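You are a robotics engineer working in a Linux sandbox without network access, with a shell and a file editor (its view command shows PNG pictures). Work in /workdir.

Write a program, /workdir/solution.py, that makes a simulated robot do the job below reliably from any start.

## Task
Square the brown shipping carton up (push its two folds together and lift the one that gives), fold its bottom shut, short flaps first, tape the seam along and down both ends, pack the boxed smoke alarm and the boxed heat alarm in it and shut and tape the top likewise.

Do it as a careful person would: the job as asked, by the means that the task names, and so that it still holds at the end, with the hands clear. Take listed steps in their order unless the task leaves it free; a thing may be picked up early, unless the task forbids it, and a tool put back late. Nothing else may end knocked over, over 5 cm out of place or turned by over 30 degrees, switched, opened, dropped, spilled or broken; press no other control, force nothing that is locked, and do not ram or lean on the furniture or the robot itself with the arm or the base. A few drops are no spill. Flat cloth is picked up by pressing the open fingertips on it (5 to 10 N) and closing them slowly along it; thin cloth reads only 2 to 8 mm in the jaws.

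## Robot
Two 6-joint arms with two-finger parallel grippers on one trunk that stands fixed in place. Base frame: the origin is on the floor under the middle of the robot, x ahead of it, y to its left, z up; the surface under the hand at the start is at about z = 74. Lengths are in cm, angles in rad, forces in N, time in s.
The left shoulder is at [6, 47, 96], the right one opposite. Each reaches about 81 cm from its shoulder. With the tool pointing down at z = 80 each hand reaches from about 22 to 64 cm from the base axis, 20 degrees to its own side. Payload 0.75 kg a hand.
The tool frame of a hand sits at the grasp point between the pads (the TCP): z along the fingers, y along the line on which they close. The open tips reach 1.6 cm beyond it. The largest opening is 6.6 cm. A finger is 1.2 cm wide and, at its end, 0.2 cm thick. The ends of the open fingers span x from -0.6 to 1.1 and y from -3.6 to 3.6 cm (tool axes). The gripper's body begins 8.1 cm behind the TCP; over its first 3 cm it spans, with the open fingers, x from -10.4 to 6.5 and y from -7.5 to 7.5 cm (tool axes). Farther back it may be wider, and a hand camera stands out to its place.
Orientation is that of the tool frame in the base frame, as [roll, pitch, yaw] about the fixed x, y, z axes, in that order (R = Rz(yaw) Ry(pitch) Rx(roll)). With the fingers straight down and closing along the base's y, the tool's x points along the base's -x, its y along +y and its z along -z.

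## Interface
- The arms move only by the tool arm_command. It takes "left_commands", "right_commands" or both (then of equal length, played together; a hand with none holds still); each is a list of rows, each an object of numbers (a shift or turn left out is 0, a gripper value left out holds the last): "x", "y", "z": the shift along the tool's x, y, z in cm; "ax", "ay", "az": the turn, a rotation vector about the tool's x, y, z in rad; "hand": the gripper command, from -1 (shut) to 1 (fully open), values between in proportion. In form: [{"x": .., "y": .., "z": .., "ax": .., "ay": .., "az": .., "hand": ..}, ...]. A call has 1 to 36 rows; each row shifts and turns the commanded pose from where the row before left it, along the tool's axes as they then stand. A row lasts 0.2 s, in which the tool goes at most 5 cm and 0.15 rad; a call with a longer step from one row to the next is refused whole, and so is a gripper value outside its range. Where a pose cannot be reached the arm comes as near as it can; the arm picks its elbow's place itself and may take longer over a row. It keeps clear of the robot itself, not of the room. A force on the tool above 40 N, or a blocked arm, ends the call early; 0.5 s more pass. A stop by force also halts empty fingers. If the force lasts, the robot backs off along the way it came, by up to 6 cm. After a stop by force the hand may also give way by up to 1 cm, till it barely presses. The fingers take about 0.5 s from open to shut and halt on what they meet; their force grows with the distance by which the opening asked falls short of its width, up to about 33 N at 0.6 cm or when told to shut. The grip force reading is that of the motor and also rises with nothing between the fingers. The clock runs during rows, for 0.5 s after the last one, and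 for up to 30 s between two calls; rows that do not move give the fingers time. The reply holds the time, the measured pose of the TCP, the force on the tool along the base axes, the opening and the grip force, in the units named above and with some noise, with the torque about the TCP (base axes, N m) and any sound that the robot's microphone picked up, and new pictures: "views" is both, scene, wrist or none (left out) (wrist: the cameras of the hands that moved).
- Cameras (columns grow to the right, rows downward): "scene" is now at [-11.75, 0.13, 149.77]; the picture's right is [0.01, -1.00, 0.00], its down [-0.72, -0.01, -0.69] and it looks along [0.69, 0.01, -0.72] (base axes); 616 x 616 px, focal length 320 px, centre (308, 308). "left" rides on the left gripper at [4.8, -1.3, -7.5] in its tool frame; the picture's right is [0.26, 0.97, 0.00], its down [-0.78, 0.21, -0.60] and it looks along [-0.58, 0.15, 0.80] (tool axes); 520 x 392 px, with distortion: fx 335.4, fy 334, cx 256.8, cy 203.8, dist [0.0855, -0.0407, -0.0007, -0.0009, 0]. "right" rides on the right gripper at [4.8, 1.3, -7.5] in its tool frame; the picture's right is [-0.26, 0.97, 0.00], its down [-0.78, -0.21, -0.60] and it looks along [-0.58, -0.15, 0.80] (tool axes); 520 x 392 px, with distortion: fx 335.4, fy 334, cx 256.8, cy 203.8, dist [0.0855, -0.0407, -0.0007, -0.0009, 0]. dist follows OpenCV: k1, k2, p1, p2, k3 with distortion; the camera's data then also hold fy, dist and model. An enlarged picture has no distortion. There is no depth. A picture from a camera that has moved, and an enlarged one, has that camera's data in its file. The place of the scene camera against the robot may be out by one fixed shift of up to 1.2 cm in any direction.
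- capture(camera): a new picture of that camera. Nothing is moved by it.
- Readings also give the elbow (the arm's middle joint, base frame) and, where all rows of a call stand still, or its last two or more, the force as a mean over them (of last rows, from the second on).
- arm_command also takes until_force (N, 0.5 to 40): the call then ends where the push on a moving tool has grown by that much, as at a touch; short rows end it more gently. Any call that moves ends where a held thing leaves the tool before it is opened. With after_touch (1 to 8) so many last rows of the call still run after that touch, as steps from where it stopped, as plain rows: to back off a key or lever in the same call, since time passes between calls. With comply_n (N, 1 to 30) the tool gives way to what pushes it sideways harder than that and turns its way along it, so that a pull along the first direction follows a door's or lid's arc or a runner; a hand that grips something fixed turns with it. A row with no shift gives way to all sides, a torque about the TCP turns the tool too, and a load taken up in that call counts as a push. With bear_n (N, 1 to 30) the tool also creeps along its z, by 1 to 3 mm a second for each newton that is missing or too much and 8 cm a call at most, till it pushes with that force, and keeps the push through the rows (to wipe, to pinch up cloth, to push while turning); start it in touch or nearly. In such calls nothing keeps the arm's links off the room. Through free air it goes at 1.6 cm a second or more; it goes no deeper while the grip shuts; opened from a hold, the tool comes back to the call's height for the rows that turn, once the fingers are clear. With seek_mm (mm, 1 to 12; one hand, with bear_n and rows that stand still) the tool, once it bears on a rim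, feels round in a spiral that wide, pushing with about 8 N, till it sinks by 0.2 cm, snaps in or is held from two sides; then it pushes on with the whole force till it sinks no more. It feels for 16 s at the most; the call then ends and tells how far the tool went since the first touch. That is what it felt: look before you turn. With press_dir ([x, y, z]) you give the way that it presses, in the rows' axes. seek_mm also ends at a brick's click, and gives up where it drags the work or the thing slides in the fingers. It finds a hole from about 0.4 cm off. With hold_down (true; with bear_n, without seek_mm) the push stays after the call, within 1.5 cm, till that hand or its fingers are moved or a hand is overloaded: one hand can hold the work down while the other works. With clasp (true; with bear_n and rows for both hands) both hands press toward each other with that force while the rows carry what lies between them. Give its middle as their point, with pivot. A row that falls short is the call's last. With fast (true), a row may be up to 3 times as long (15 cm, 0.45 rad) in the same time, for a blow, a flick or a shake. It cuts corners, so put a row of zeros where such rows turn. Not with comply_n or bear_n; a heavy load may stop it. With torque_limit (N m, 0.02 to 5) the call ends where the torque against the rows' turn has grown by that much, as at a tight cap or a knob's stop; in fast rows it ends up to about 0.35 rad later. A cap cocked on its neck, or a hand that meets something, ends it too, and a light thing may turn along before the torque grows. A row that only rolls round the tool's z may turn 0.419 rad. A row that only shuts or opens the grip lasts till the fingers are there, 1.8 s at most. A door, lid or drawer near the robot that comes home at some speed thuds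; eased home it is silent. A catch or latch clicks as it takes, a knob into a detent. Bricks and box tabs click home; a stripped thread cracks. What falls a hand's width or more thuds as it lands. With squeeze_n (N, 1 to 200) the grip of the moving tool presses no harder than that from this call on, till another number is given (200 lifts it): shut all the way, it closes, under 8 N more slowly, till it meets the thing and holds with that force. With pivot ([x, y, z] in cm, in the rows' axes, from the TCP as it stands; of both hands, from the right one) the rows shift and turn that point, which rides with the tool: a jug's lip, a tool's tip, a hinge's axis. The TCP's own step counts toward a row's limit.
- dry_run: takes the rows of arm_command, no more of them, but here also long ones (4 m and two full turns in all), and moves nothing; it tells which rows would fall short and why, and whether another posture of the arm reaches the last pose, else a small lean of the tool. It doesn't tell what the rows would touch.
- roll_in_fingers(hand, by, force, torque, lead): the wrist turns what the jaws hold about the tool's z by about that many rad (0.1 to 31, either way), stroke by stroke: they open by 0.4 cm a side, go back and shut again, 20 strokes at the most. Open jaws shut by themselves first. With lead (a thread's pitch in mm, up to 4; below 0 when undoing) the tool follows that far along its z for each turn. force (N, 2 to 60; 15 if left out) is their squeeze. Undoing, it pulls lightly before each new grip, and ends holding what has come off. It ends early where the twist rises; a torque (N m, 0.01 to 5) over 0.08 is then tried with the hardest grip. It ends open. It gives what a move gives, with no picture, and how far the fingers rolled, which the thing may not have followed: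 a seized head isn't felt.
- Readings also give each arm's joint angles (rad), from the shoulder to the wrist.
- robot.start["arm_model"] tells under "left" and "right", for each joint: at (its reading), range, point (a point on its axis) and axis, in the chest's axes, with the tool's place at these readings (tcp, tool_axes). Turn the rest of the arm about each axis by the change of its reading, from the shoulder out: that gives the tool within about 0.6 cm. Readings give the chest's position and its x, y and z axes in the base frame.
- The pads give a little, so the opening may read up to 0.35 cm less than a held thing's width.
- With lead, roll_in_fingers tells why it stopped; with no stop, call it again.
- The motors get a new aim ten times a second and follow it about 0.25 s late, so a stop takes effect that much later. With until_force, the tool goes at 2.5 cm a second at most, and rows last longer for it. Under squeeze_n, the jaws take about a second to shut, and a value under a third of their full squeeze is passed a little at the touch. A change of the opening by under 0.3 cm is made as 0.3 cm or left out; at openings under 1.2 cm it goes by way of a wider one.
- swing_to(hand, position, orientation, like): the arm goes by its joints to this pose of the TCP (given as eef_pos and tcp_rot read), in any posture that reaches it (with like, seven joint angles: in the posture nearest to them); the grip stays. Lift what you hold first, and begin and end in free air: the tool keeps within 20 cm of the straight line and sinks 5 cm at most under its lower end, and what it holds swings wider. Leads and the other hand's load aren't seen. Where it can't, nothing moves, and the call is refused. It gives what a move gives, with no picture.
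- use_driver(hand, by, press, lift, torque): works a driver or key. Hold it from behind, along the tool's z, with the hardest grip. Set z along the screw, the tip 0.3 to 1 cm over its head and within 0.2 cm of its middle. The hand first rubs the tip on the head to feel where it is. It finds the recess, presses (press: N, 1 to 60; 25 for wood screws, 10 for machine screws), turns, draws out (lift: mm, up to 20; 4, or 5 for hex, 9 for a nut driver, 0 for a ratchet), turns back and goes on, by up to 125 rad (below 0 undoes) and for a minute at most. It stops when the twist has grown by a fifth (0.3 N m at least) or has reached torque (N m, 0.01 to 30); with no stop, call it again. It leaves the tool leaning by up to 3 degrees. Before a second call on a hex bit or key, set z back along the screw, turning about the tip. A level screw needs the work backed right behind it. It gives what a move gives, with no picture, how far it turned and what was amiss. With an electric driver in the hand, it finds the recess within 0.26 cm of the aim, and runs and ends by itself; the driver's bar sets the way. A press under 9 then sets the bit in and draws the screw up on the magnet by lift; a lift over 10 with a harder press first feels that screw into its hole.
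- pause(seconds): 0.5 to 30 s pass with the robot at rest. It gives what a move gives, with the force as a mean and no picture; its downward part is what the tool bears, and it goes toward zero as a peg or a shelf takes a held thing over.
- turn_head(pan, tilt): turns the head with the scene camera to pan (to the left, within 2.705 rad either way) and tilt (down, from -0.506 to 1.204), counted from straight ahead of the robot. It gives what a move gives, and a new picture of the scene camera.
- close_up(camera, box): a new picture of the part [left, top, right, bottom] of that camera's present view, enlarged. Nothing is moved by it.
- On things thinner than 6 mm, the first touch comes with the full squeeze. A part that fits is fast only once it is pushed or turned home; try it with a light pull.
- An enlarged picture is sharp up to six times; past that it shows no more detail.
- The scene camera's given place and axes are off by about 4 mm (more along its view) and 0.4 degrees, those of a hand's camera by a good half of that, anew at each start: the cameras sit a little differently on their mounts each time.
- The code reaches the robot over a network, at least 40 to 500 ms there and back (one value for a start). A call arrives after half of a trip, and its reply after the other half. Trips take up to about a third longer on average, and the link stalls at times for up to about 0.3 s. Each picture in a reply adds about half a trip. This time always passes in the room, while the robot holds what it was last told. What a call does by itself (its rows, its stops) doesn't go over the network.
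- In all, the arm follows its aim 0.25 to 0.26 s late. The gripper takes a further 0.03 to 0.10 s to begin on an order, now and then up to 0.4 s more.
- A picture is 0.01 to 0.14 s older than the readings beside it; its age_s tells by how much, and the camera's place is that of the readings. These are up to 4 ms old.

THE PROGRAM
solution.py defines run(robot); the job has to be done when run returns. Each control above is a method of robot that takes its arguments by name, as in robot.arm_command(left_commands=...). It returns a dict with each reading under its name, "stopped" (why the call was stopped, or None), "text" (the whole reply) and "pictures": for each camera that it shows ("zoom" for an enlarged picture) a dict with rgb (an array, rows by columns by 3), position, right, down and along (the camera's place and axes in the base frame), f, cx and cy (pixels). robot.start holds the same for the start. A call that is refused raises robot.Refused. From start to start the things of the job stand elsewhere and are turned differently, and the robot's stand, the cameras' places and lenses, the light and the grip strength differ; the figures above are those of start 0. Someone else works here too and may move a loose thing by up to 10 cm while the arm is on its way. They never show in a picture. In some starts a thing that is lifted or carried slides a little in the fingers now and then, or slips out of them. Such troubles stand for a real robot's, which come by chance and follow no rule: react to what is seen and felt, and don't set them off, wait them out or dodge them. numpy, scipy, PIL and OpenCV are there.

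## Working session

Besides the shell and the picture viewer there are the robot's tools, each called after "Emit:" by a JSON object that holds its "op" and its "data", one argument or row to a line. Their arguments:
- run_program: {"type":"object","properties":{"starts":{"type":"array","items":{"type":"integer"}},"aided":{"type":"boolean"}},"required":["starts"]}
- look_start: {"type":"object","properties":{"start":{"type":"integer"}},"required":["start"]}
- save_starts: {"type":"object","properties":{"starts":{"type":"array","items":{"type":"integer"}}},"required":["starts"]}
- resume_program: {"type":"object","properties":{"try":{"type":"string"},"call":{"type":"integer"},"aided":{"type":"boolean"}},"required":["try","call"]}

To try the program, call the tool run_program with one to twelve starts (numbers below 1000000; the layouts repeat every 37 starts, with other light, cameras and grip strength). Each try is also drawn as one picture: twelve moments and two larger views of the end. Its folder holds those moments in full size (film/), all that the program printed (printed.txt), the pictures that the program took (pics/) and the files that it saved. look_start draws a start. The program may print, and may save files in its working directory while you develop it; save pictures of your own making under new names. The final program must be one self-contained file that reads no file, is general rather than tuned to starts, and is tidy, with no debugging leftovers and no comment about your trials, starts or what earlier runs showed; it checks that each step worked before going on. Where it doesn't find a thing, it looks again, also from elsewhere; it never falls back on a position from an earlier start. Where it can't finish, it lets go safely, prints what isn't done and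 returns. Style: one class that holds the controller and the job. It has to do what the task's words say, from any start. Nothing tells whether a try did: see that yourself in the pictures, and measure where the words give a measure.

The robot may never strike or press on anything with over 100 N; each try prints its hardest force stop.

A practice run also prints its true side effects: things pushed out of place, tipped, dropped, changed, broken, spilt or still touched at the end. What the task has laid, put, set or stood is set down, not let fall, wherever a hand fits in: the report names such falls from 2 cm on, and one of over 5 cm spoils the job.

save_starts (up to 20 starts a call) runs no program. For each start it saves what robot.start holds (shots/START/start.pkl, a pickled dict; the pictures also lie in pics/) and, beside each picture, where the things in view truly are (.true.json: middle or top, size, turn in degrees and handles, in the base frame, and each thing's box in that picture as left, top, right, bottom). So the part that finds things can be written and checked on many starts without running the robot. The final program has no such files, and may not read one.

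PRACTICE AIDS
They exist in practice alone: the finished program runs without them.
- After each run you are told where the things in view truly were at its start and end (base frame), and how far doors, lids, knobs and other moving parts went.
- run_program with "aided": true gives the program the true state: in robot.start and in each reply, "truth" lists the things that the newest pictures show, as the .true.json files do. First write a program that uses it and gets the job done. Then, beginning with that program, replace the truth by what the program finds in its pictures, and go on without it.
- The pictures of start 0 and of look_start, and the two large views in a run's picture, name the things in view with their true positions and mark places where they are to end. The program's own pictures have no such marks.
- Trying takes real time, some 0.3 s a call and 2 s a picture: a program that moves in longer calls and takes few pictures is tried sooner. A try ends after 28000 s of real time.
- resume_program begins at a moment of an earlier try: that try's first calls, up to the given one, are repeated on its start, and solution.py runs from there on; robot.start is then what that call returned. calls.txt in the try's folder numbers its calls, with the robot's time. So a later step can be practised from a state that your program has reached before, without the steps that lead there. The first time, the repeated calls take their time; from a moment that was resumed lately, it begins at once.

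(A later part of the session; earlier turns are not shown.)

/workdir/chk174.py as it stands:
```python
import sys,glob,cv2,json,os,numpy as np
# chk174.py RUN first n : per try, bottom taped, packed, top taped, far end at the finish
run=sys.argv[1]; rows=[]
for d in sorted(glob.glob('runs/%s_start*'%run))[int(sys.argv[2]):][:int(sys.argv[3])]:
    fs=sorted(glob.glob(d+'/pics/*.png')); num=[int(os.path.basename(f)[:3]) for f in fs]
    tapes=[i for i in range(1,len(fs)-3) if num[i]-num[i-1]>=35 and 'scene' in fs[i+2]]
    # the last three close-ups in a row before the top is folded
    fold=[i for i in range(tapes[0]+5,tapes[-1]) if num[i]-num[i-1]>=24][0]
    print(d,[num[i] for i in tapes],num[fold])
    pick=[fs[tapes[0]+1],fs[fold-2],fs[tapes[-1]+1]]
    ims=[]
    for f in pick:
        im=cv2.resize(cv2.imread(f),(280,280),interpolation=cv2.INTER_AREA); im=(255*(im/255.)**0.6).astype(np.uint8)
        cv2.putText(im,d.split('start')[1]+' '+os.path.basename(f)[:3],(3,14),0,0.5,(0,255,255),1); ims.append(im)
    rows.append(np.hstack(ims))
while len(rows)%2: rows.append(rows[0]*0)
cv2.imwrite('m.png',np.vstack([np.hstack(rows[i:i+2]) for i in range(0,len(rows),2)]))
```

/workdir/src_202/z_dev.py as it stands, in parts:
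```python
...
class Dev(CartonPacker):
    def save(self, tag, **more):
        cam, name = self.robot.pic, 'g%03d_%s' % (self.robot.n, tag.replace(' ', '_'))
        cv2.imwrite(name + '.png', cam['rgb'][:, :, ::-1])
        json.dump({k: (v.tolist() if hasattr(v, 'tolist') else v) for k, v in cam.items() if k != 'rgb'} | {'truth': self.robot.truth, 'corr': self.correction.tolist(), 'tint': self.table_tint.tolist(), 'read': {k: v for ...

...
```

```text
start 268: the program ran to its end; ended at 1402 s after 748 calls; force stops 0; side effects: none; picture: runs/202_start268/film.png
truly, at the start (base frame, cm): boxed smoke alarm middle [32.3, 16.8, 79.2], turned -132.0 degrees; brown shipping carton inside top [40.4, -8.9, 82.8], turned -98.0 degrees; boxed heat alarm middle [53.5, 13.1, 79.2], turned -31.0 degrees; brown shipping carton back bottom flap middle [33.2, -25.0, 75.2], turned to 0.0 degrees (shut 90.0, open 0.0); brown shipping carton front bottom flap middle [35.5, -8.2, 74.2], turned to 0.0 degrees (shut 90.0, open 0.0); brown shipping carton left bottom flap middle [36.4, -4.8, 74.9], turned to 0.0 degrees (shut 90.0, open 0.0); brown shipping carton back wall middle [43.7, -26.5, 75.2], turned to 178.0 degrees (shut 90.0, open 0.0); brown shipping carton left wall middle [46.6, -6.2, 74.9], turned to 2.0 degrees (shut 90.0, open 0.0); brown shipping carton back top flap middle [54.2, -28.0, 75.2], turned to 0.0 degrees (shut 90.0, open 0.0); brown shipping carton front top flap middle [56.6, -11.2, 74.2], turned to 0.0 degrees (shut 90.0, open 0.0); brown shipping carton left top flap middle [56.7, -7.7, 74.9], turned to 0.0 degrees (shut 90.0, open 0.0)
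truly, at the end (base frame, cm): brown shipping carton middle [42.2, -7.8, 80.5], turned -42.0 degrees; brown shipping carton back top flap middle [33.5, -17.5, 86.8], turned to 89.7 degrees (shut 90.0, open 0.0); brown shipping carton right top flap middle [42.2, -19.6, 86.4], turned to 89.9 degrees (shut 90.0, open 0.0); brown shipping carton back wall middle [30.6, -20.7, 80.5], turned to 90.6 degrees (shut 90.0, open 0.0); brown shipping carton right wall middle [45.4, -22.5, 80.5], turned to 89.4 degrees (shut 90.0, open 0.0); brown shipping carton front top flap middle [39.3, -10.9, 86.8], turned to 90.1 degrees (shut 90.0, open 0.0); brown shipping carton left top flap middle [30.7, -8.9, 86.4], turned to 89.9 degrees (shut 90.0, open 0.0); red tape gun middle [48.5, -48.6, 76.9], turned 4.0 degrees
truly, parts that move: brown shipping carton back bottom flap turns from 90 (shut) to 0 (open) degrees: 0 at the start, -4.3 to 90.3 on the way, 90 at the end; brown shipping carton front bottom flap turns from 90 (shut) to 0 (open) degrees: 0 at the start, -2.7 to 90.3 on the way, 90 at the end; brown shipping carton left bottom flap turns from 90 (shut) to 0 (open) degrees: 0 at the start, 0 to 101.3 on the way, 89.7 at the end; brown shipping carton back wall turns from 90 (shut) to 0 (open) degrees: 178 at the start, 45 to 178 on the way, 90.6 at the end; brown shipping carton left wall turns from 90 (shut) to 0 (open) degrees: 2 at the start, 2 to 135 on the way, 89.4 at the end; brown shipping carton back top flap turns from 90 (shut) to 0 (open) degrees: 0 at the start, -5.6 to 90.3 on the way, 89.7 at the end; brown shipping carton front top flap turns from 90 (shut) to 0 (open) degrees: 0 at the start, -8.2 to 90.3 on the way, 90.1 at the end; brown shipping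 carton left top flap turns from 90 (shut) to 0 (open) degrees: 0 at the start, 0 to 97.9 on the way, 89.9 at the end

start 269: the program ran to its end; ended at 848 s after 480 calls; force stops 0; side effects: none; picture: runs/202_start269/film.png
truly, at the start (base frame, cm): boxed smoke alarm middle [45.8, 6.6, 79.2], turned -18.0 degrees; brown shipping carton inside top [35.1, -12.5, 82.8], turned -91.0 degrees; boxed heat alarm middle [57.1, 18.6, 79.2], turned 166.0 degrees; brown shipping carton back bottom flap middle [29.8, -29.3, 75.2], turned to 0.0 degrees (shut 90.0, open 0.0); brown shipping carton front bottom flap middle [30.2, -12.4, 74.2], turned to 0.0 degrees (shut 90.0, open 0.0); brown shipping carton left bottom flap middle [30.6, -8.9, 74.9], turned to 0.0 degrees (shut 90.0, open 0.0); brown shipping carton back wall middle [40.5, -29.6, 75.2], turned to 178.0 degrees (shut 90.0, open 0.0); brown shipping carton left wall middle [40.9, -9.1, 74.9], turned to 2.0 degrees (shut 90.0, open 0.0); brown shipping carton left top flap middle [51.1, -9.3, 74.9], turned to 0.0 degrees (shut 90.0, open 0.0); brown shipping carton back top flap middle [51.1, -29.8, 75.2], turned to 0.0 degrees (shut 90.0, open 0.0); brown shipping carton front top flap middle [51.4, -12.8, 74.2], turned to 0.0 degrees (shut 90.0, open 0.0)
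truly, at the end (base frame, cm): brown shipping carton middle [43.8, -7.9, 80.5], turned -43.0 degrees; brown shipping carton back top flap middle [35.3, -17.7, 86.8], turned to 90.2 degrees (shut 90.0, open 0.0); brown shipping carton right top flap middle [43.8, -19.8, 86.4], turned to 90.0 degrees (shut 90.0, open 0.0); brown shipping carton back wall middle [32.3, -20.9, 80.5], turned to 91.7 degrees (shut 90.0, open 0.0); brown shipping carton right wall middle [47.0, -22.7, 80.5], turned to 88.3 degrees (shut 90.0, open 0.0); brown shipping carton front top flap middle [40.9, -11.0, 86.8], turned to 90.3 degrees (shut 90.0, open 0.0); brown shipping carton left top flap middle [32.4, -9.0, 86.4], turned to 90.0 degrees (shut 90.0, open 0.0); red tape gun middle [48.2, -53.4, 76.9], turned 4.0 degrees
truly, parts that move: brown shipping carton back bottom flap turns from 90 (shut) to 0 (open) degrees: 0 at the start, -4.8 to 90.3 on the way, 90 at the end; brown shipping carton front bottom flap turns from 90 (shut) to 0 (open) degrees: 0 at the start, -2.8 to 90.3 on the way, 90 at the end; brown shipping carton left bottom flap turns from 90 (shut) to 0 (open) degrees: 0 at the start, 0 to 103 on the way, 89.7 at the end; brown shipping carton back wall turns from 90 (shut) to 0 (open) degrees: 178 at the start, 45 to 178 on the way, 91.7 at the end; brown shipping carton left wall turns from 90 (shut) to 0 (open) degrees: 2 at the start, 2 to 135 on the way, 88.3 at the end; brown shipping carton left top flap turns from 90 (shut) to 0 (open) degrees: 0 at the start, 0 to 97.9 on the way, 90 at the end; brown shipping carton back top flap turns from 90 (shut) to 0 (open) degrees: 0 at the start, -7.2 to 90.3 on the way, 90.2 at the end; brown shipping carton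 front top flap turns from 90 (shut) to 0 (open) degrees: 0 at the start, -8.1 to 90.3 on the way, 90.3 at the end

start 270: the program ran to its end; ended at 883 s after 466 calls; force stops 0; side effects: none; picture: runs/202_start270/film.png
truly, at the start (base frame, cm): brown shipping carton middle [36.3, -10.9, 74.2], turned -80.0 degrees; boxed smoke alarm middle [34.7, 11.5, 79.2], turned 169.0 degrees; brown shipping carton inside top [30.7, -11.9, 82.8], turned -80.0 degrees; boxed heat alarm middle [53.6, 9.1, 79.2], turned 33.0 degrees; brown shipping carton left wall middle [35.7, -7.5, 74.9], turned to 2.0 degrees (shut 90.0, open 0.0); brown shipping carton left top flap middle [45.8, -5.7, 74.9], turned to 0.0 degrees (shut 90.0, open 0.0); brown shipping carton left bottom flap middle [25.6, -9.2, 74.9], turned to 0.0 degrees (shut 90.0, open 0.0); brown shipping carton front top flap middle [46.8, -9.1, 74.2], turned to 0.0 degrees (shut 90.0, open 0.0); brown shipping carton front bottom flap middle [25.9, -12.7, 74.2], turned to 0.0 degrees (shut 90.0, open 0.0); brown shipping carton back bottom flap middle [28.7, -29.5, 75.2], turned to 0.0 degrees (shut 90.0, open 0.0); brown shipping carton back wall middle [39.2, -27.7, 75.2], turned to 178.0 degrees (shut 90.0, open 0.0); brown shipping carton back top flap middle [49.7, -25.9, 75.2], turned to 0.0 degrees (shut 90.0, open 0.0)
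truly, at the end (base frame, cm): brown shipping carton middle [43.2, -7.8, 80.5], turned -41.0 degrees; boxed smoke alarm middle [41.3, -17.5, 79.9], turned 140.0 degrees; boxed heat alarm middle [33.1, -10.3, 79.9], turned -41.0 degrees; brown shipping carton back top flap middle [34.7, -17.7, 86.8], turned to 90.1 degrees (shut 90.0, open 0.0); brown shipping carton right top flap middle [43.5, -19.6, 86.4], turned to 90.0 degrees (shut 90.0, open 0.0); brown shipping carton back wall middle [31.9, -21.0, 80.5], turned to 90.1 degrees (shut 90.0, open 0.0); brown shipping carton front top flap middle [40.4, -11.1, 86.8], turned to 90.3 degrees (shut 90.0, open 0.0); brown shipping carton right wall middle [46.8, -22.4, 80.5], turned to 89.9 degrees (shut 90.0, open 0.0); brown shipping carton left top flap middle [31.6, -9.3, 86.4], turned to 90.0 degrees (shut 90.0, open 0.0); red tape gun middle [48.3, -53.6, 76.9], turned 4.0 degrees
truly, parts that move: brown shipping carton left wall turns from 90 (shut) to 0 (open) degrees: 2 at the start, 2 to 135 on the way, 89.9 at the end; brown shipping carton left top flap turns from 90 (shut) to 0 (open) degrees: 0 at the start, 0 to 97.9 on the way, 90 at the end; brown shipping carton left bottom flap turns from 90 (shut) to 0 (open) degrees: 0 at the start, 0 to 101.6 on the way, 89.7 at the end; brown shipping carton front top flap turns from 90 (shut) to 0 (open) degrees: 0 at the start, -9.3 to 90.3 on the way, 90.3 at the end; brown shipping carton front bottom flap turns from 90 (shut) to 0 (open) degrees: 0 at the start, -5.1 to 90.3 on the way, 90 at the end; brown shipping carton back bottom flap turns from 90 (shut) to 0 (open) degrees: 0 at the start, -5.8 to 90.3 on the way, 90 at the end; brown shipping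 carton back wall turns from 90 (shut) to 0 (open) degrees: 178 at the start, 45 to 178 on the way, 90.1 at the end; brown shipping carton back top flap turns from 90 (shut) to 0 (open) degrees: 0 at the start, -8.7 to 90.3 on the way, 90.1 at the end

start 271: the program ran to its end; ended at 905 s after 462 calls; force stops 0; side effects: none; picture: runs/202_start271/film.png
truly, at the start (base frame, cm): brown shipping carton middle [38.1, -1.4, 74.2], turned -72.0 degrees; boxed smoke alarm middle [32.3, 28.4, 79.2], turned 97.0 degrees; brown shipping carton inside top [32.7, -3.1, 82.8], turned -72.0 degrees; boxed heat alarm middle [46.7, 20.5, 79.2], turned 4.0 degrees; brown shipping carton left wall middle [37.0, 2.0, 74.9], turned to 2.0 degrees (shut 90.0, open 0.0); brown shipping carton left bottom flap middle [27.3, -1.2, 74.9], turned to 0.0 degrees (shut 90.0, open 0.0); brown shipping carton front bottom flap middle [28.0, -4.6, 74.2], turned to 0.0 degrees (shut 90.0, open 0.0); brown shipping carton left top flap middle [46.7, 5.2, 74.9], turned to 0.0 degrees (shut 90.0, open 0.0); brown shipping carton back wall middle [43.3, -17.5, 75.2], turned to 178.0 degrees (shut 90.0, open 0.0); brown shipping carton front top flap middle [48.2, 1.9, 74.2], turned to 0.0 degrees (shut 90.0, open 0.0); brown shipping carton back bottom flap middle [33.2, -20.8, 75.2], turned to 0.0 degrees (shut 90.0, open 0.0); brown shipping carton back top flap middle [53.5, -14.2, 75.2], turned to 0.0 degrees (shut 90.0, open 0.0); carton leaflet middle [74.9, -8.7, 87.3], turned -100.0 degrees
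truly, at the end (base frame, cm): brown shipping carton middle [43.7, -8.4, 80.5], turned -44.0 degrees; boxed smoke alarm middle [41.8, -18.3, 79.9], turned -46.0 degrees; boxed heat alarm middle [33.6, -10.4, 79.9], turned 135.0 degrees; brown shipping carton back top flap middle [34.7, -17.9, 86.8], turned to 89.9 degrees (shut 90.0, open 0.0); brown shipping carton right top flap middle [43.4, -20.1, 86.4], turned to 90.0 degrees (shut 90.0, open 0.0); brown shipping carton back wall middle [31.8, -21.0, 80.5], turned to 90.3 degrees (shut 90.0, open 0.0); brown shipping carton right wall middle [46.5, -23.1, 80.5], turned to 89.7 degrees (shut 90.0, open 0.0); brown shipping carton front top flap middle [40.7, -11.5, 86.8], turned to 90.3 degrees (shut 90.0, open 0.0); brown shipping carton left top flap middle [32.1, -9.2, 86.4], turned to 90.0 degrees (shut 90.0, open 0.0); red tape gun middle [47.8, -43.5, 76.9], turned 9.0 degrees
truly, parts that move: brown shipping carton left wall turns from 90 (shut) to 0 (open) degrees: 2 at the start, 2 to 135 on the way, 89.7 at the end; brown shipping carton left bottom flap turns from 90 (shut) to 0 (open) degrees: 0 at the start, 0 to 104.4 on the way, 89.7 at the end; brown shipping carton front bottom flap turns from 90 (shut) to 0 (open) degrees: 0 at the start, -1.5 to 90.3 on the way, 90 at the end; brown shipping carton left top flap turns from 90 (shut) to 0 (open) degrees: 0 at the start, 0 to 98 on the way, 90 at the end; brown shipping carton back wall turns from 90 (shut) to 0 (open) degrees: 178 at the start, 45 to 178 on the way, 90.3 at the end; brown shipping carton front top flap turns from 90 (shut) to 0 (open) degrees: 0 at the start, -8.7 to 90.3 on the way, 90.3 at the end; brown shipping carton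 back bottom flap turns from 90 (shut) to 0 (open) degrees: 0 at the start, -5.2 to 90.3 on the way, 90 at the end; brown shipping carton back top flap turns from 90 (shut) to 0 (open) degrees: 0 at the start, -5.3 to 90.3 on the way, 89.9 at the end

start 272: the program ran to its end; ended at 955 s after 472 calls; force stops 0; side effects: none; picture: runs/202_start272/film.png
truly, at the start (base frame, cm): brown shipping carton middle [40.8, -7.0, 74.2], turned -70.0 degrees; boxed smoke alarm middle [39.9, 18.9, 79.2], turned -73.0 degrees; brown shipping carton inside top [35.4, -8.9, 82.8], turned -70.0 degrees; boxed heat alarm middle [56.1, 23.4, 79.2], turned 140.0 degrees; brown shipping carton left bottom flap middle [29.9, -7.1, 74.9], turned to 0.0 degrees (shut 90.0, open 0.0); brown shipping carton front bottom flap middle [30.8, -10.6, 74.2], turned to 0.0 degrees (shut 90.0, open 0.0); brown shipping carton left wall middle [39.6, -3.7, 74.9], turned to 2.0 degrees (shut 90.0, open 0.0); brown shipping carton back bottom flap middle [36.5, -26.6, 75.2], turned to 0.0 degrees (shut 90.0, open 0.0); brown shipping carton left top flap middle [49.2, -0.3, 74.9], turned to 0.0 degrees (shut 90.0, open 0.0); brown shipping carton front top flap middle [50.8, -3.4, 74.2], turned to 0.0 degrees (shut 90.0, open 0.0); brown shipping carton back wall middle [46.5, -23.0, 75.2], turned to 178.0 degrees (shut 90.0, open 0.0)
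truly, at the end (base frame, cm): brown shipping carton middle [43.8, -8.2, 80.5], turned -44.0 degrees; brown shipping carton back top flap middle [34.8, -17.6, 86.8], turned to 90.0 degrees (shut 90.0, open 0.0); brown shipping carton right top flap middle [43.4, -20.0, 86.4], turned to 90.0 degrees (shut 90.0, open 0.0); brown shipping carton back wall middle [31.8, -20.7, 80.5], turned to 90.6 degrees (shut 90.0, open 0.0); red tape gun middle [42.7, -42.9, 76.9], turned 13.0 degrees; brown shipping carton right wall middle [46.5, -23.0, 80.5], turned to 89.4 degrees (shut 90.0, open 0.0); brown shipping carton front top flap middle [40.8, -11.3, 86.8], turned to 90.3 degrees (shut 90.0, open 0.0); brown shipping carton left top flap middle [32.2, -8.9, 86.4], turned to 90.0 degrees (shut 90.0, open 0.0)
truly, parts that move: brown shipping carton left bottom flap turns from 90 (shut) to 0 (open) degrees: 0 at the start, 0 to 102 on the way, 89.7 at the end; brown shipping carton front bottom flap turns from 90 (shut) to 0 (open) degrees: 0 at the start, -3.6 to 90.3 on the way, 90 at the end; brown shipping carton left wall turns from 90 (shut) to 0 (open) degrees: 2 at the start, 2 to 132.9 on the way, 89.4 at the end; brown shipping carton back bottom flap turns from 90 (shut) to 0 (open) degrees: 0 at the start, -2.7 to 90.3 on the way, 90 at the end; brown shipping carton left top flap turns from 90 (shut) to 0 (open) degrees: 0 at the start, 0 to 97.8 on the way, 90 at the end; brown shipping carton front top flap turns from 90 (shut) to 0 (open) degrees: 0 at the start, -6.5 to 90.3 on the way, 90.3 at the end; brown shipping carton back wall turns from 90 (shut) to 0 (open) degrees: 178 at the start, 47.1 to 178 on the way, 90.6 at the end; brown shipping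 carton back top flap turns from 90 (shut) to 0 (open) degrees: 0 at the start, -6.7 to 90.3 on the way, 90 at the end
```

```bash
cd /workdir; cmp solution.py final_202.py && echo "solution.py == final_202.py"; cat runs/202_start*/printed.txt | wc -c; python3 - <<'EOF'
import glob,os
for d in sorted(glob.glob('runs/202_start*')):
    fs=sorted(glob.glob(d+'/pics/*.png')); num=[int(os.path.basename(f)[:3]) for f in fs]
    print(d[-3:],[(num[i-1],num[i]) for i in range(1,len(fs)) if num[i]-num[i-1]>=22])
    calls=[l.split() for l in open(d+'/calls.txt')]
    print('     swing_to at',[(int(c[0]),c[1]) for c in calls if c[3]=='swing_to'][2::2], 'turn_head',[int(c[0]) for c in calls if c[3]=='turn_head'][1:])
EOF
python3 chk174.py 202 0 6 >/dev/null; cp m.png m_a.png; python3 chk174.py 202 6 6 >/dev/null; cp m.png m_b.png
```

```text
solution.py == final_202.py
0
261 [(178, 208), (241, 290), (404, 434), (465, 512)]
     swing_to at [(129, '189.9')] turn_head []
262 [(184, 214), (248, 298), (418, 449), (484, 534)]
     swing_to at [] turn_head []
263 [(188, 215), (249, 296), (409, 437), (469, 515)]
     swing_to at [(140, '255.1')] turn_head []
264 [(264, 296), (330, 377), (487, 515), (547, 596)]
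     swing_to at [(68, '120.2')] turn_head []
265 [(187, 217), (246, 296), (410, 438), (468, 513)]
     swing_to at [(137, '266.8')] turn_head []
266 [(173, 204), (237, 288), (396, 424), (458, 504), (527, 571)]
     swing_to at [] turn_head []
267 [(175, 208), (244, 295), (413, 442), (477, 524)]
     swing_to at [] turn_head []
268 [(186, 217), (250, 297), (322, 374), (398, 449), (471, 520), (543, 590), (698, 726), (756, 801)]
     swing_to at [] turn_head []
269 [(176, 207), (243, 296), (413, 440), (472, 524)]
     swing_to at [] turn_head []
270 [(138, 160), (183, 214), (247, 297), (407, 436), (469, 513)]
     swing_to at [(134, '214.9')] turn_head []
271 [(181, 210), (243, 293), (398, 429), (460, 509)]
     swing_to at [(130, '224.2')] turn_head []
272 [(187, 220), (255, 302), (412, 443), (474, 518)]
     swing_to at [(135, '239.8')] turn_head []
```

View /workdir/m_a.png

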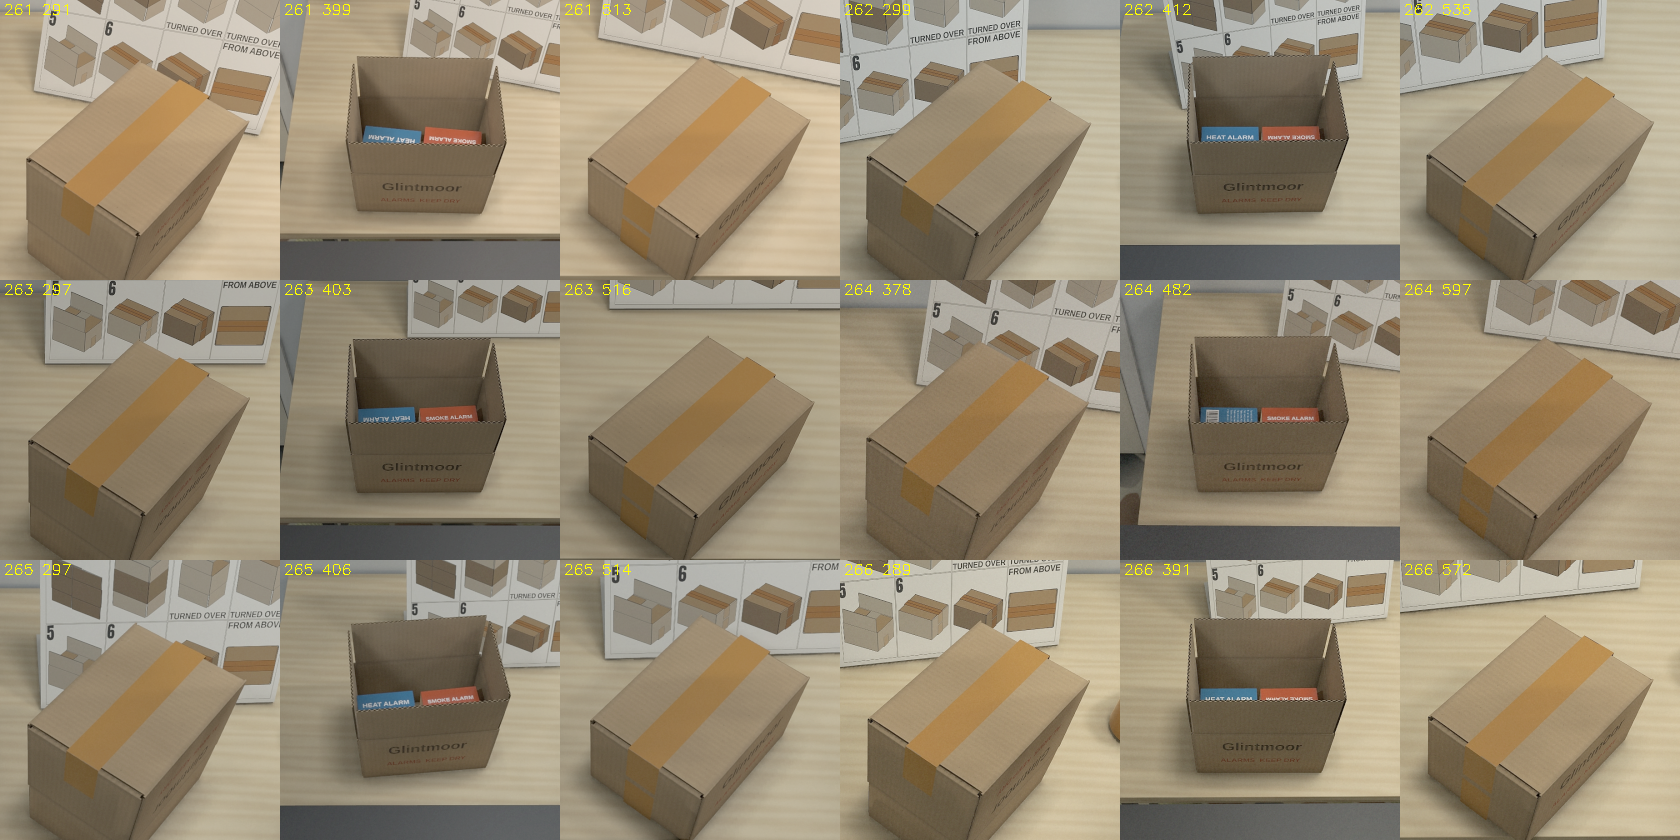

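View /workdir/m_b.png

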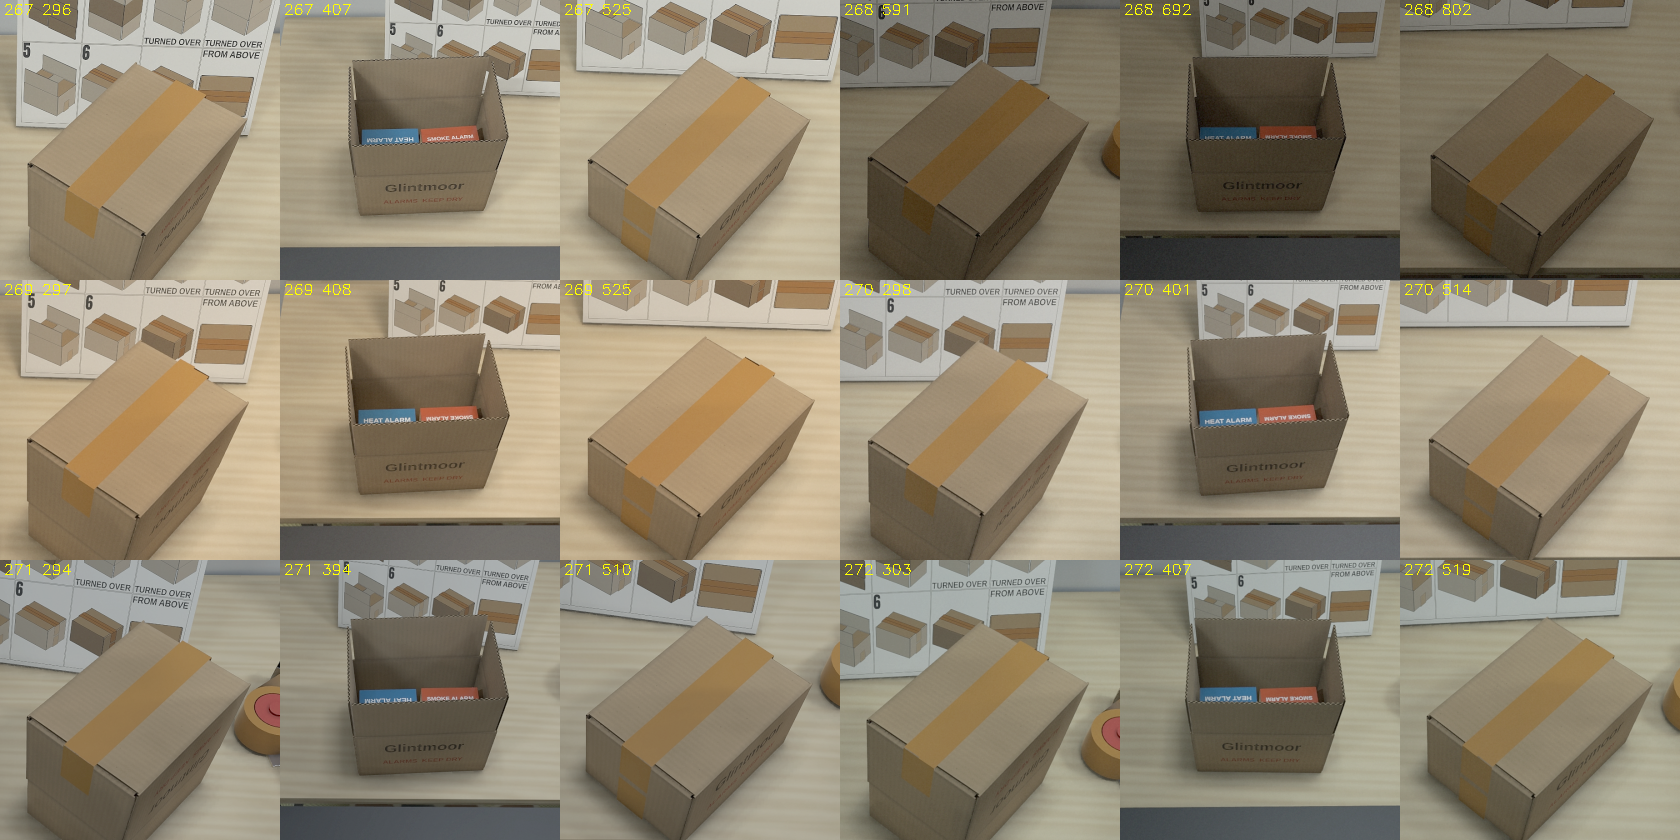

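```bash
cd /workdir && cmp solution.py final_202.py && echo same && wc -l solution.py && ls runs | grep '^202' && ls runs/202_start264 && ls runs/202_start264/film && sed -n 55,110p runs/202_start264/calls.txt | cut -c1-220
```

```text
same
1812 solution.py
202_start261
202_start262
202_start263
202_start264
202_start265
202_start266
202_start267
202_start268
202_start269
202_start270
202_start271
202_start272
calls.txt
film
film.png
pics
printed.txt
solution.py
00_0s.png
01_53s.png
02_140s.png
03_202s.png
04_276s.png
05_360s.png
06_535s.png
07_710s.png
08_731s.png
09_813s.png
10_970s.png
11_1057s.png
55 95.7 s arm_command
56 96.8 s arm_command
57 97.7 s arm_command
58 98.6 s arm_command
59 98.9 s close_up
60 100.2 s arm_command
61 101.9 s arm_command
62 103.5 s arm_command
63 106.2 s arm_command
64 108.0 s arm_command
65 109.1 s arm_command
66 111.3 s arm_command
67 119.2 s arm_command
68 120.2 s swing_to
69 121.1 s swing_to
70 121.4 s capture
71 121.9 s close_up
72 122.3 s capture
73 122.8 s close_up
74 123.2 s capture
75 123.7 s close_up
76 127.7 s arm_command
77 129.1 s arm_command
78 129.3 s close_up
79 131.5 s arm_command
80 132.5 s arm_command
81 132.7 s close_up
82 137.5 s arm_command
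83 139.9 s arm_command
84 141.8 s arm_command
85 146.0 s arm_command
86 146.2 s capture
87 146.8 s close_up
88 147.2 s capture
89 147.7 s close_up
90 148.1 s capture
91 148.6 s close_up
92 154.0 s arm_command
93 155.3 s arm_command
94 155.6 s close_up
95 157.9 s arm_command
96 158.2 s close_up
97 162.9 s arm_command
98 165.3 s arm_command
99 167.4 s arm_command
100 173.0 s arm_command
101 173.2 s capture
102 173.8 s close_up
103 174.2 s capture
104 174.7 s close_up
105 175.1 s capture
106 175.6 s close_up
107 181.0 s arm_command
108 182.3 s arm_command
109 182.6 s close_up
110 185.0 s arm_command
```

```bash
cd /workdir && for s in 261 262 263 264 265 266 267 268 269 270 271 272; do echo "== $s: $(wc -l < runs/202_start$s/calls.txt) calls; printed: $(wc -c < runs/202_start$s/printed.txt)"; grep -n -i -E 'stop|thud|left the|slip' runs/202_start$s/calls.txt | cut -c1-200 | head -12; done; ls runs/202_start264/pics | head -80
```

```text
== 261: 465 calls; printed: 0
== 262: 485 calls; printed: 0
== 263: 470 calls; printed: 0
== 264: 551 calls; printed: 0
== 265: 468 calls; printed: 0
== 266: 519 calls; printed: 0
== 267: 476 calls; printed: 0
== 268: 748 calls; printed: 0
== 269: 480 calls; printed: 0
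== 270: 466 calls; printed: 0
== 271: 462 calls; printed: 0
== 272: 472 calls; printed: 0
000_left.json
000_left.png
000_right.json
000_right.png
000_scene.json
000_scene.png
005_scene.json
005_scene.png
008_zoom.json
008_zoom.png
010_zoom.json
010_zoom.png
013_zoom.json
013_zoom.png
015_zoom.json
015_zoom.png
018_zoom.json
018_zoom.png
020_zoom.json
020_zoom.png
023_zoom.json
023_zoom.png
025_zoom.json
025_zoom.png
028_zoom.json
028_zoom.png
030_zoom.json
030_zoom.png
033_scene.json
033_scene.png
034_zoom.json
034_zoom.png
035_scene.json
035_scene.png
036_zoom.json
036_zoom.png
037_scene.json
037_scene.png
038_zoom.json
038_zoom.png
043_zoom.json
043_zoom.png
063_scene.json
063_scene.png
064_zoom.json
064_zoom.png
065_scene.json
065_scene.png
066_zoom.json
066_zoom.png
073_zoom.json
073_zoom.png
087_scene.json
087_scene.png
088_zoom.json
088_zoom.png
089_scene.json
089_scene.png
090_zoom.json
090_zoom.png
091_scene.json
091_scene.png
092_zoom.json
092_zoom.png
095_zoom.json
095_zoom.png
099_zoom.json
099_zoom.png
105_scene.json
105_scene.png
106_zoom.json
106_zoom.png
107_scene.json
107_scene.png
108_zoom.json
108_zoom.png
109_scene.json
109_scene.png
110_zoom.json
110_zoom.png
```

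```bash
cd /workdir && python3 -c "
from PIL import Image, ImageDraw
import glob
fs=['043_zoom','063_scene','064_zoom','065_scene','066_zoom','073_zoom','087_scene','088_zoom','090_zoom','092_zoom','095_zoom','099_zoom','105_scene','106_zoom','108_zoom','110_zoom']
W=Image.new('RGB',(1600,1600))
for i,f in enumerate(fs):
    im=Image.open('runs/202_start264/pics/'+f+'.png').convert('RGB'); im.thumbnail((400,400))
    d=ImageDraw.Draw(im); d.text((4,4),f,fill=(255,0,0))
    W.paste(im,((i%4)*400,(i//4)*400))
W.save('/tmp/s264.png')
"; sed -n 30,70p runs/202_start264/calls.txt; ls runs/202_start264/pics | grep png | sed -n 40,70p | tr '\n' ' '
```

```text
30 46.7 s capture
31 47.2 s close_up
32 52.7 s arm_command
33 53.6 s arm_command
34 54.6 s arm_command
35 54.8 s close_up
36 56.1 s arm_command
37 57.0 s arm_command
38 58.0 s arm_command
39 58.9 s arm_command
40 60.7 s arm_command
41 62.2 s arm_command
42 64.4 s arm_command
43 71.9 s arm_command
44 73.1 s arm_command
45 74.0 s arm_command
46 75.3 s arm_command
47 76.9 s arm_command
48 78.4 s arm_command
49 84.8 s arm_command
50 85.0 s capture
51 85.5 s close_up
52 85.9 s capture
53 86.4 s close_up
54 94.6 s arm_command
55 95.7 s arm_command
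56 96.8 s arm_command
57 97.7 s arm_command
58 98.6 s arm_command
59 98.9 s close_up
60 100.2 s arm_command
61 101.9 s arm_command
62 103.5 s arm_command
63 106.2 s arm_command
64 108.0 s arm_command
65 109.1 s arm_command
66 111.3 s arm_command
67 119.2 s arm_command
68 120.2 s swing_to
69 121.1 s swing_to
70 121.4 s capture
110_zoom.png 113_zoom.png 116_zoom.png 122_scene.png 123_zoom.png 124_scene.png 125_zoom.png 126_scene.png 127_zoom.png 130_zoom.png 134_zoom.png 140_scene.png 141_zoom.png 142_scene.png 143_zoom.png 144_scene.png 145_zoom.png 146_scene.png 147_zoom.png 151_zoom.png 165_scene.png 166_zoom.png 167_scene.png 168_zoom.png 169_scene.png 170_zoom.png 175_zoom.png 185_scene.png 186_zoom.png 190_zoom.png 201_scene.png 
```

View /tmp/s264.png

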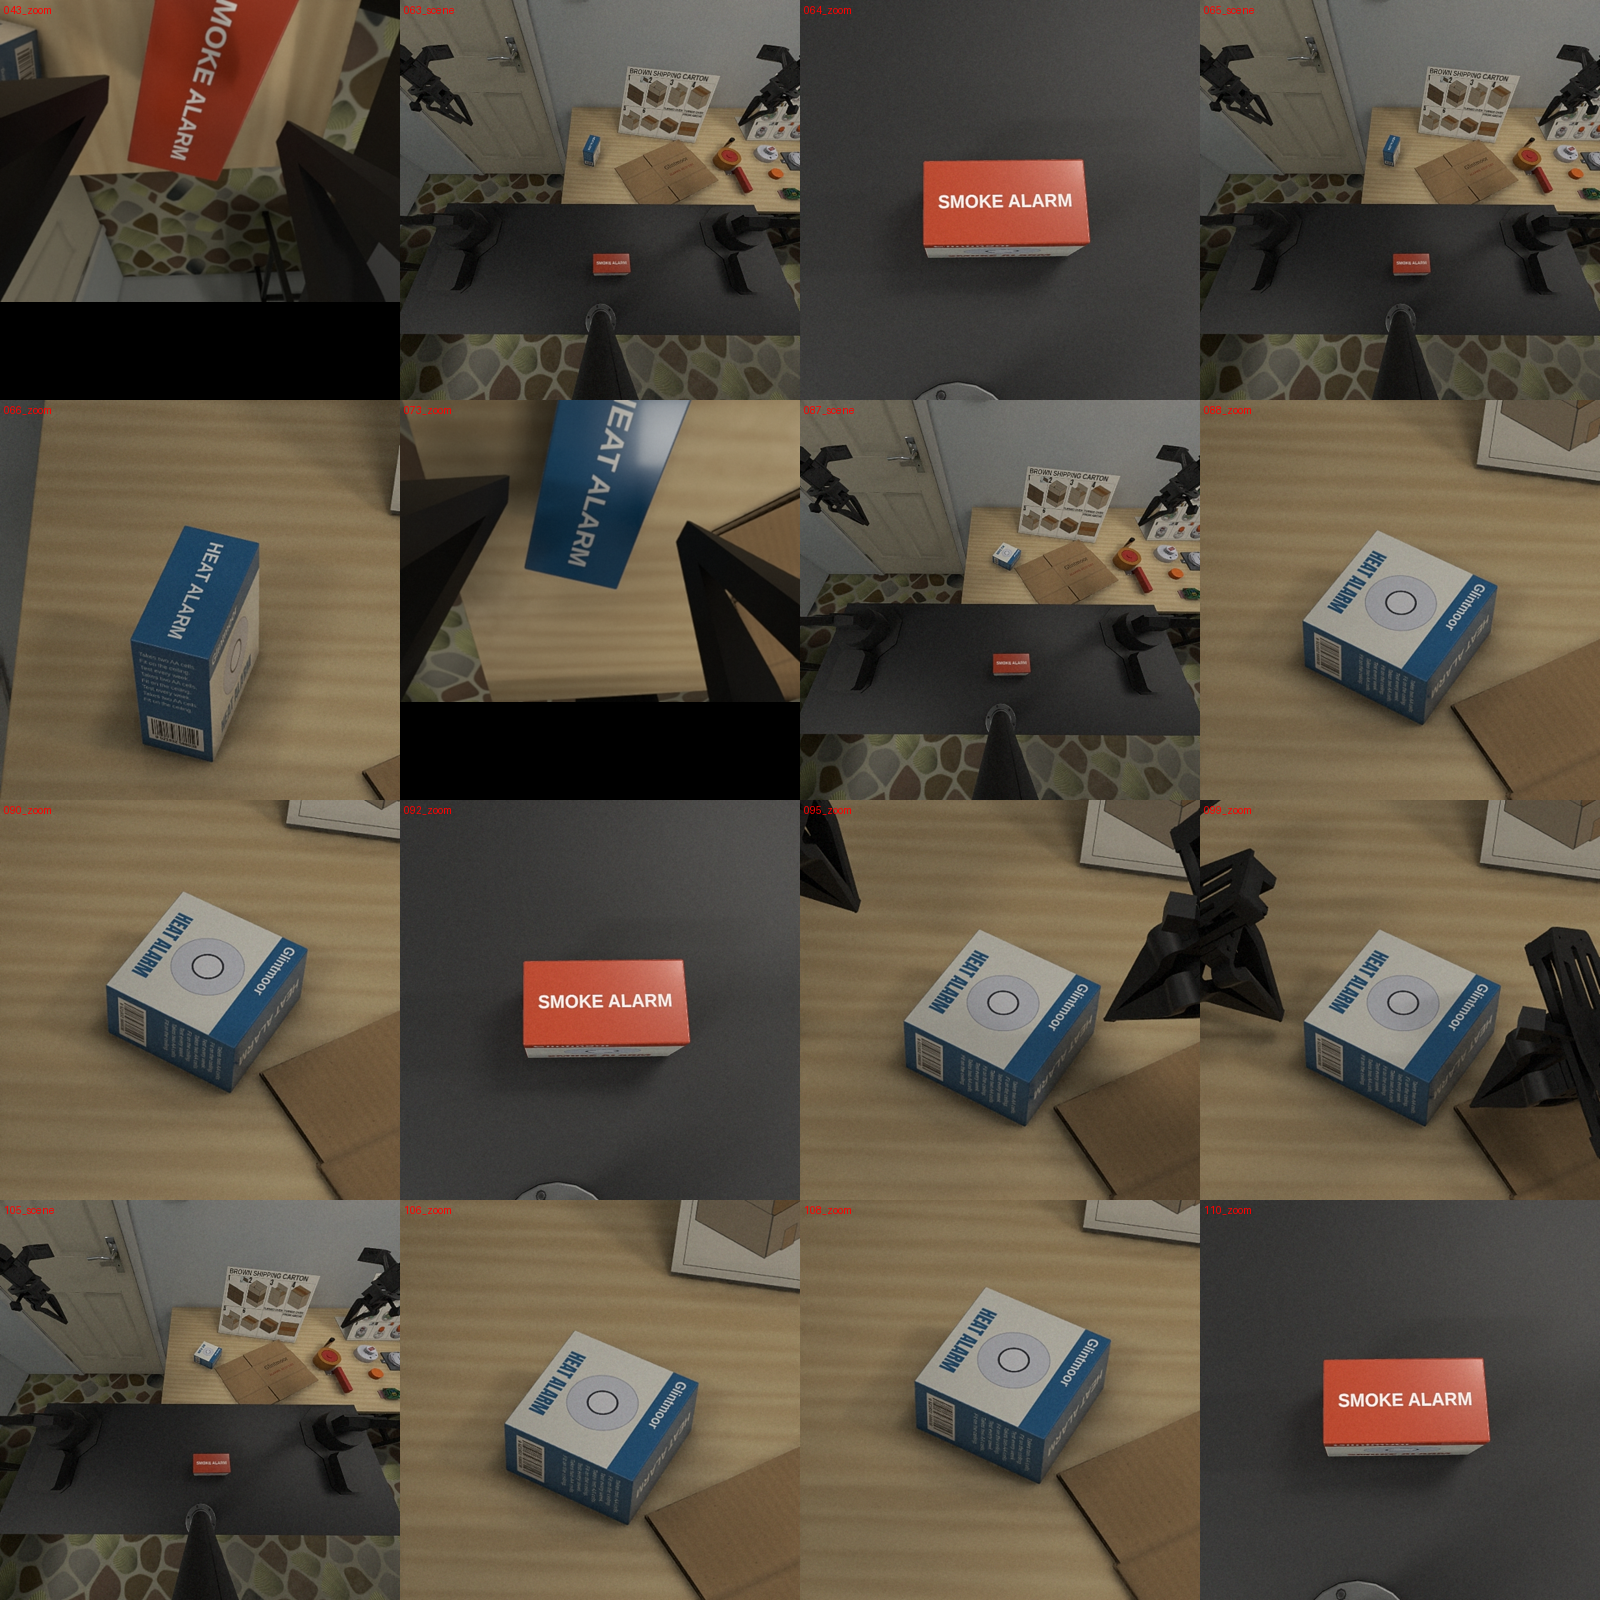

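```bash
cd /workdir && for s in 261 262 263 264 265 266 267 268 269 270 271 272; do echo "$s: $(awk '{print $4}' runs/202_start$s/calls.txt | sort | uniq -c | tr -s ' ' | tr '\n' ' ') end $(tail -1 runs/202_start$s/calls.txt | awk '{print $2}')"; done
python3 - <<'E'
import difflib
def seq(s): return [l.split()[3] for l in open(f'/workdir/runs/202_start{s}/calls.txt') if len(l.split())>3]
base=seq(271)
for s in (261,262,263,265,267,269,270,272):
    q=seq(s)
    ops=[(t,j1,i2-i1,j2-j1) for t,i1,i2,j1,j2 in difflib.SequenceMatcher(None,base,q,autojunk=False).get_opcodes() if t!='equal' and abs((j2-j1)-(i2-i1))>=3]
    print(s,ops)
E
```

```text
261:  356 arm_command  20 capture  83 close_up  1 pause  4 swing_to  1 turn_head  end 819.5
262:  378 arm_command  20 capture  83 close_up  1 pause  2 swing_to  1 turn_head  end 875.1
263:  358 arm_command  21 capture  85 close_up  1 pause  4 swing_to  1 turn_head  end 984.3
264:  406 arm_command  34 capture  105 close_up  1 pause  4 swing_to  1 turn_head  end 1056.7
265:  359 arm_command  20 capture  83 close_up  1 pause  4 swing_to  1 turn_head  end 1043.8
266:  405 arm_command  21 capture  89 close_up  1 pause  2 swing_to  1 turn_head  end 1150.1
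267:  369 arm_command  20 capture  83 close_up  1 pause  2 swing_to  1 turn_head  end 822.9
268:  602 arm_command  25 capture  117 close_up  1 pause  2 swing_to  1 turn_head  end 1401.8
269:  373 arm_command  20 capture  83 close_up  1 pause  2 swing_to  1 turn_head  end 847.8
270:  357 arm_command  20 capture  83 close_up  1 pause  4 swing_to  1 turn_head  end 882.5
271:  353 arm_command  20 capture  83 close_up  1 pause  4 swing_to  1 turn_head  end 905.0
272:  363 arm_command  20 capture  83 close_up  1 pause  4 swing_to  1 turn_head  end 955.0
261 [('delete', 301, 24, 0), ('insert', 321, 0, 31), ('delete', 461, 3, 0)]
262 [('insert', 47, 0, 3), ('insert', 83, 0, 3), ('insert', 315, 0, 3), ('insert', 320, 0, 6), ('insert', 360, 0, 3), ('insert', 423, 0, 3)]
263 [('insert', 93, 0, 13), ('delete', 213, 3, 0), ('insert', 317, 0, 4), ('delete', 466, 3, 0)]
265 [('delete', 193, 3, 0), ('insert', 317, 0, 6), ('delete', 391, 3, 0), ('delete', 404, 3, 0), ('delete', 464, 4, 0)]
267 [('insert', 47, 0, 3), ('insert', 198, 0, 3), ('insert', 316, 0, 5), ('insert', 355, 0, 4), ('delete', 472, 3, 0)]
269 [('insert', 210, 0, 3), ('insert', 322, 0, 5), ('delete', 371, 4, 0)]
270 [('delete', 462, 5, 0)]
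272 [('insert', 158, 0, 4), ('insert', 205, 0, 3), ('delete', 219, 3, 0), ('delete', 311, 24, 0), ('insert', 329, 0, 3), ('insert', 335, 0, 29), ('delete', 468, 5, 0)]
```

```bash
cd /workdir && sed -n 72,125p runs/202_start263/calls.txt | awk '{printf "%s:%s ", $1, $4}'; echo; python3 -c "
from PIL import Image, ImageDraw
import glob,os
fs=[f for f in sorted(glob.glob('runs/202_start263/pics/*.png')) if 84<=int(os.path.basename(f)[:3])<=165][:16]
print([os.path.basename(f) for f in fs])
W=Image.new('RGB',(1600,1600))
for i,f in enumerate(fs):
    im=Image.open(f).convert('RGB'); im.thumbnail((400,400))
    d=ImageDraw.Draw(im); d.text((4,4),os.path.basename(f),fill=(255,0,0))
    W.paste(im,((i%4)*400,(i//4)*400))
W.save('/tmp/s263.png')
"
```

```text
72:capture 73:close_up 74:capture 75:close_up 76:capture 77:close_up 78:arm_command 79:arm_command 80:close_up 81:arm_command 82:arm_command 83:arm_command 84:arm_command 85:arm_command 86:arm_command 87:arm_command 88:capture 89:close_up 90:arm_command 91:arm_command 92:arm_command 93:arm_command 94:close_up 95:arm_command 96:arm_command 97:arm_command 98:arm_command 99:arm_command 100:arm_command 101:arm_command 102:capture 103:close_up 104:arm_command 105:arm_command 106:arm_command 107:arm_command 108:close_up 109:arm_command 110:arm_command 111:arm_command 112:arm_command 113:arm_command 114:arm_command 115:arm_command 116:arm_command 117:arm_command 118:capture 119:close_up 120:arm_command 121:arm_command 122:close_up 123:arm_command 124:arm_command 125:arm_command 
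['090_scene.png', '091_zoom.png', '092_scene.png', '093_zoom.png', '094_scene.png', '095_zoom.png', '098_zoom.png', '108_scene.png', '109_zoom.png', '115_zoom.png', '124_scene.png', '125_zoom.png', '130_zoom.png', '142_scene.png', '143_zoom.png', '146_zoom.png']
```

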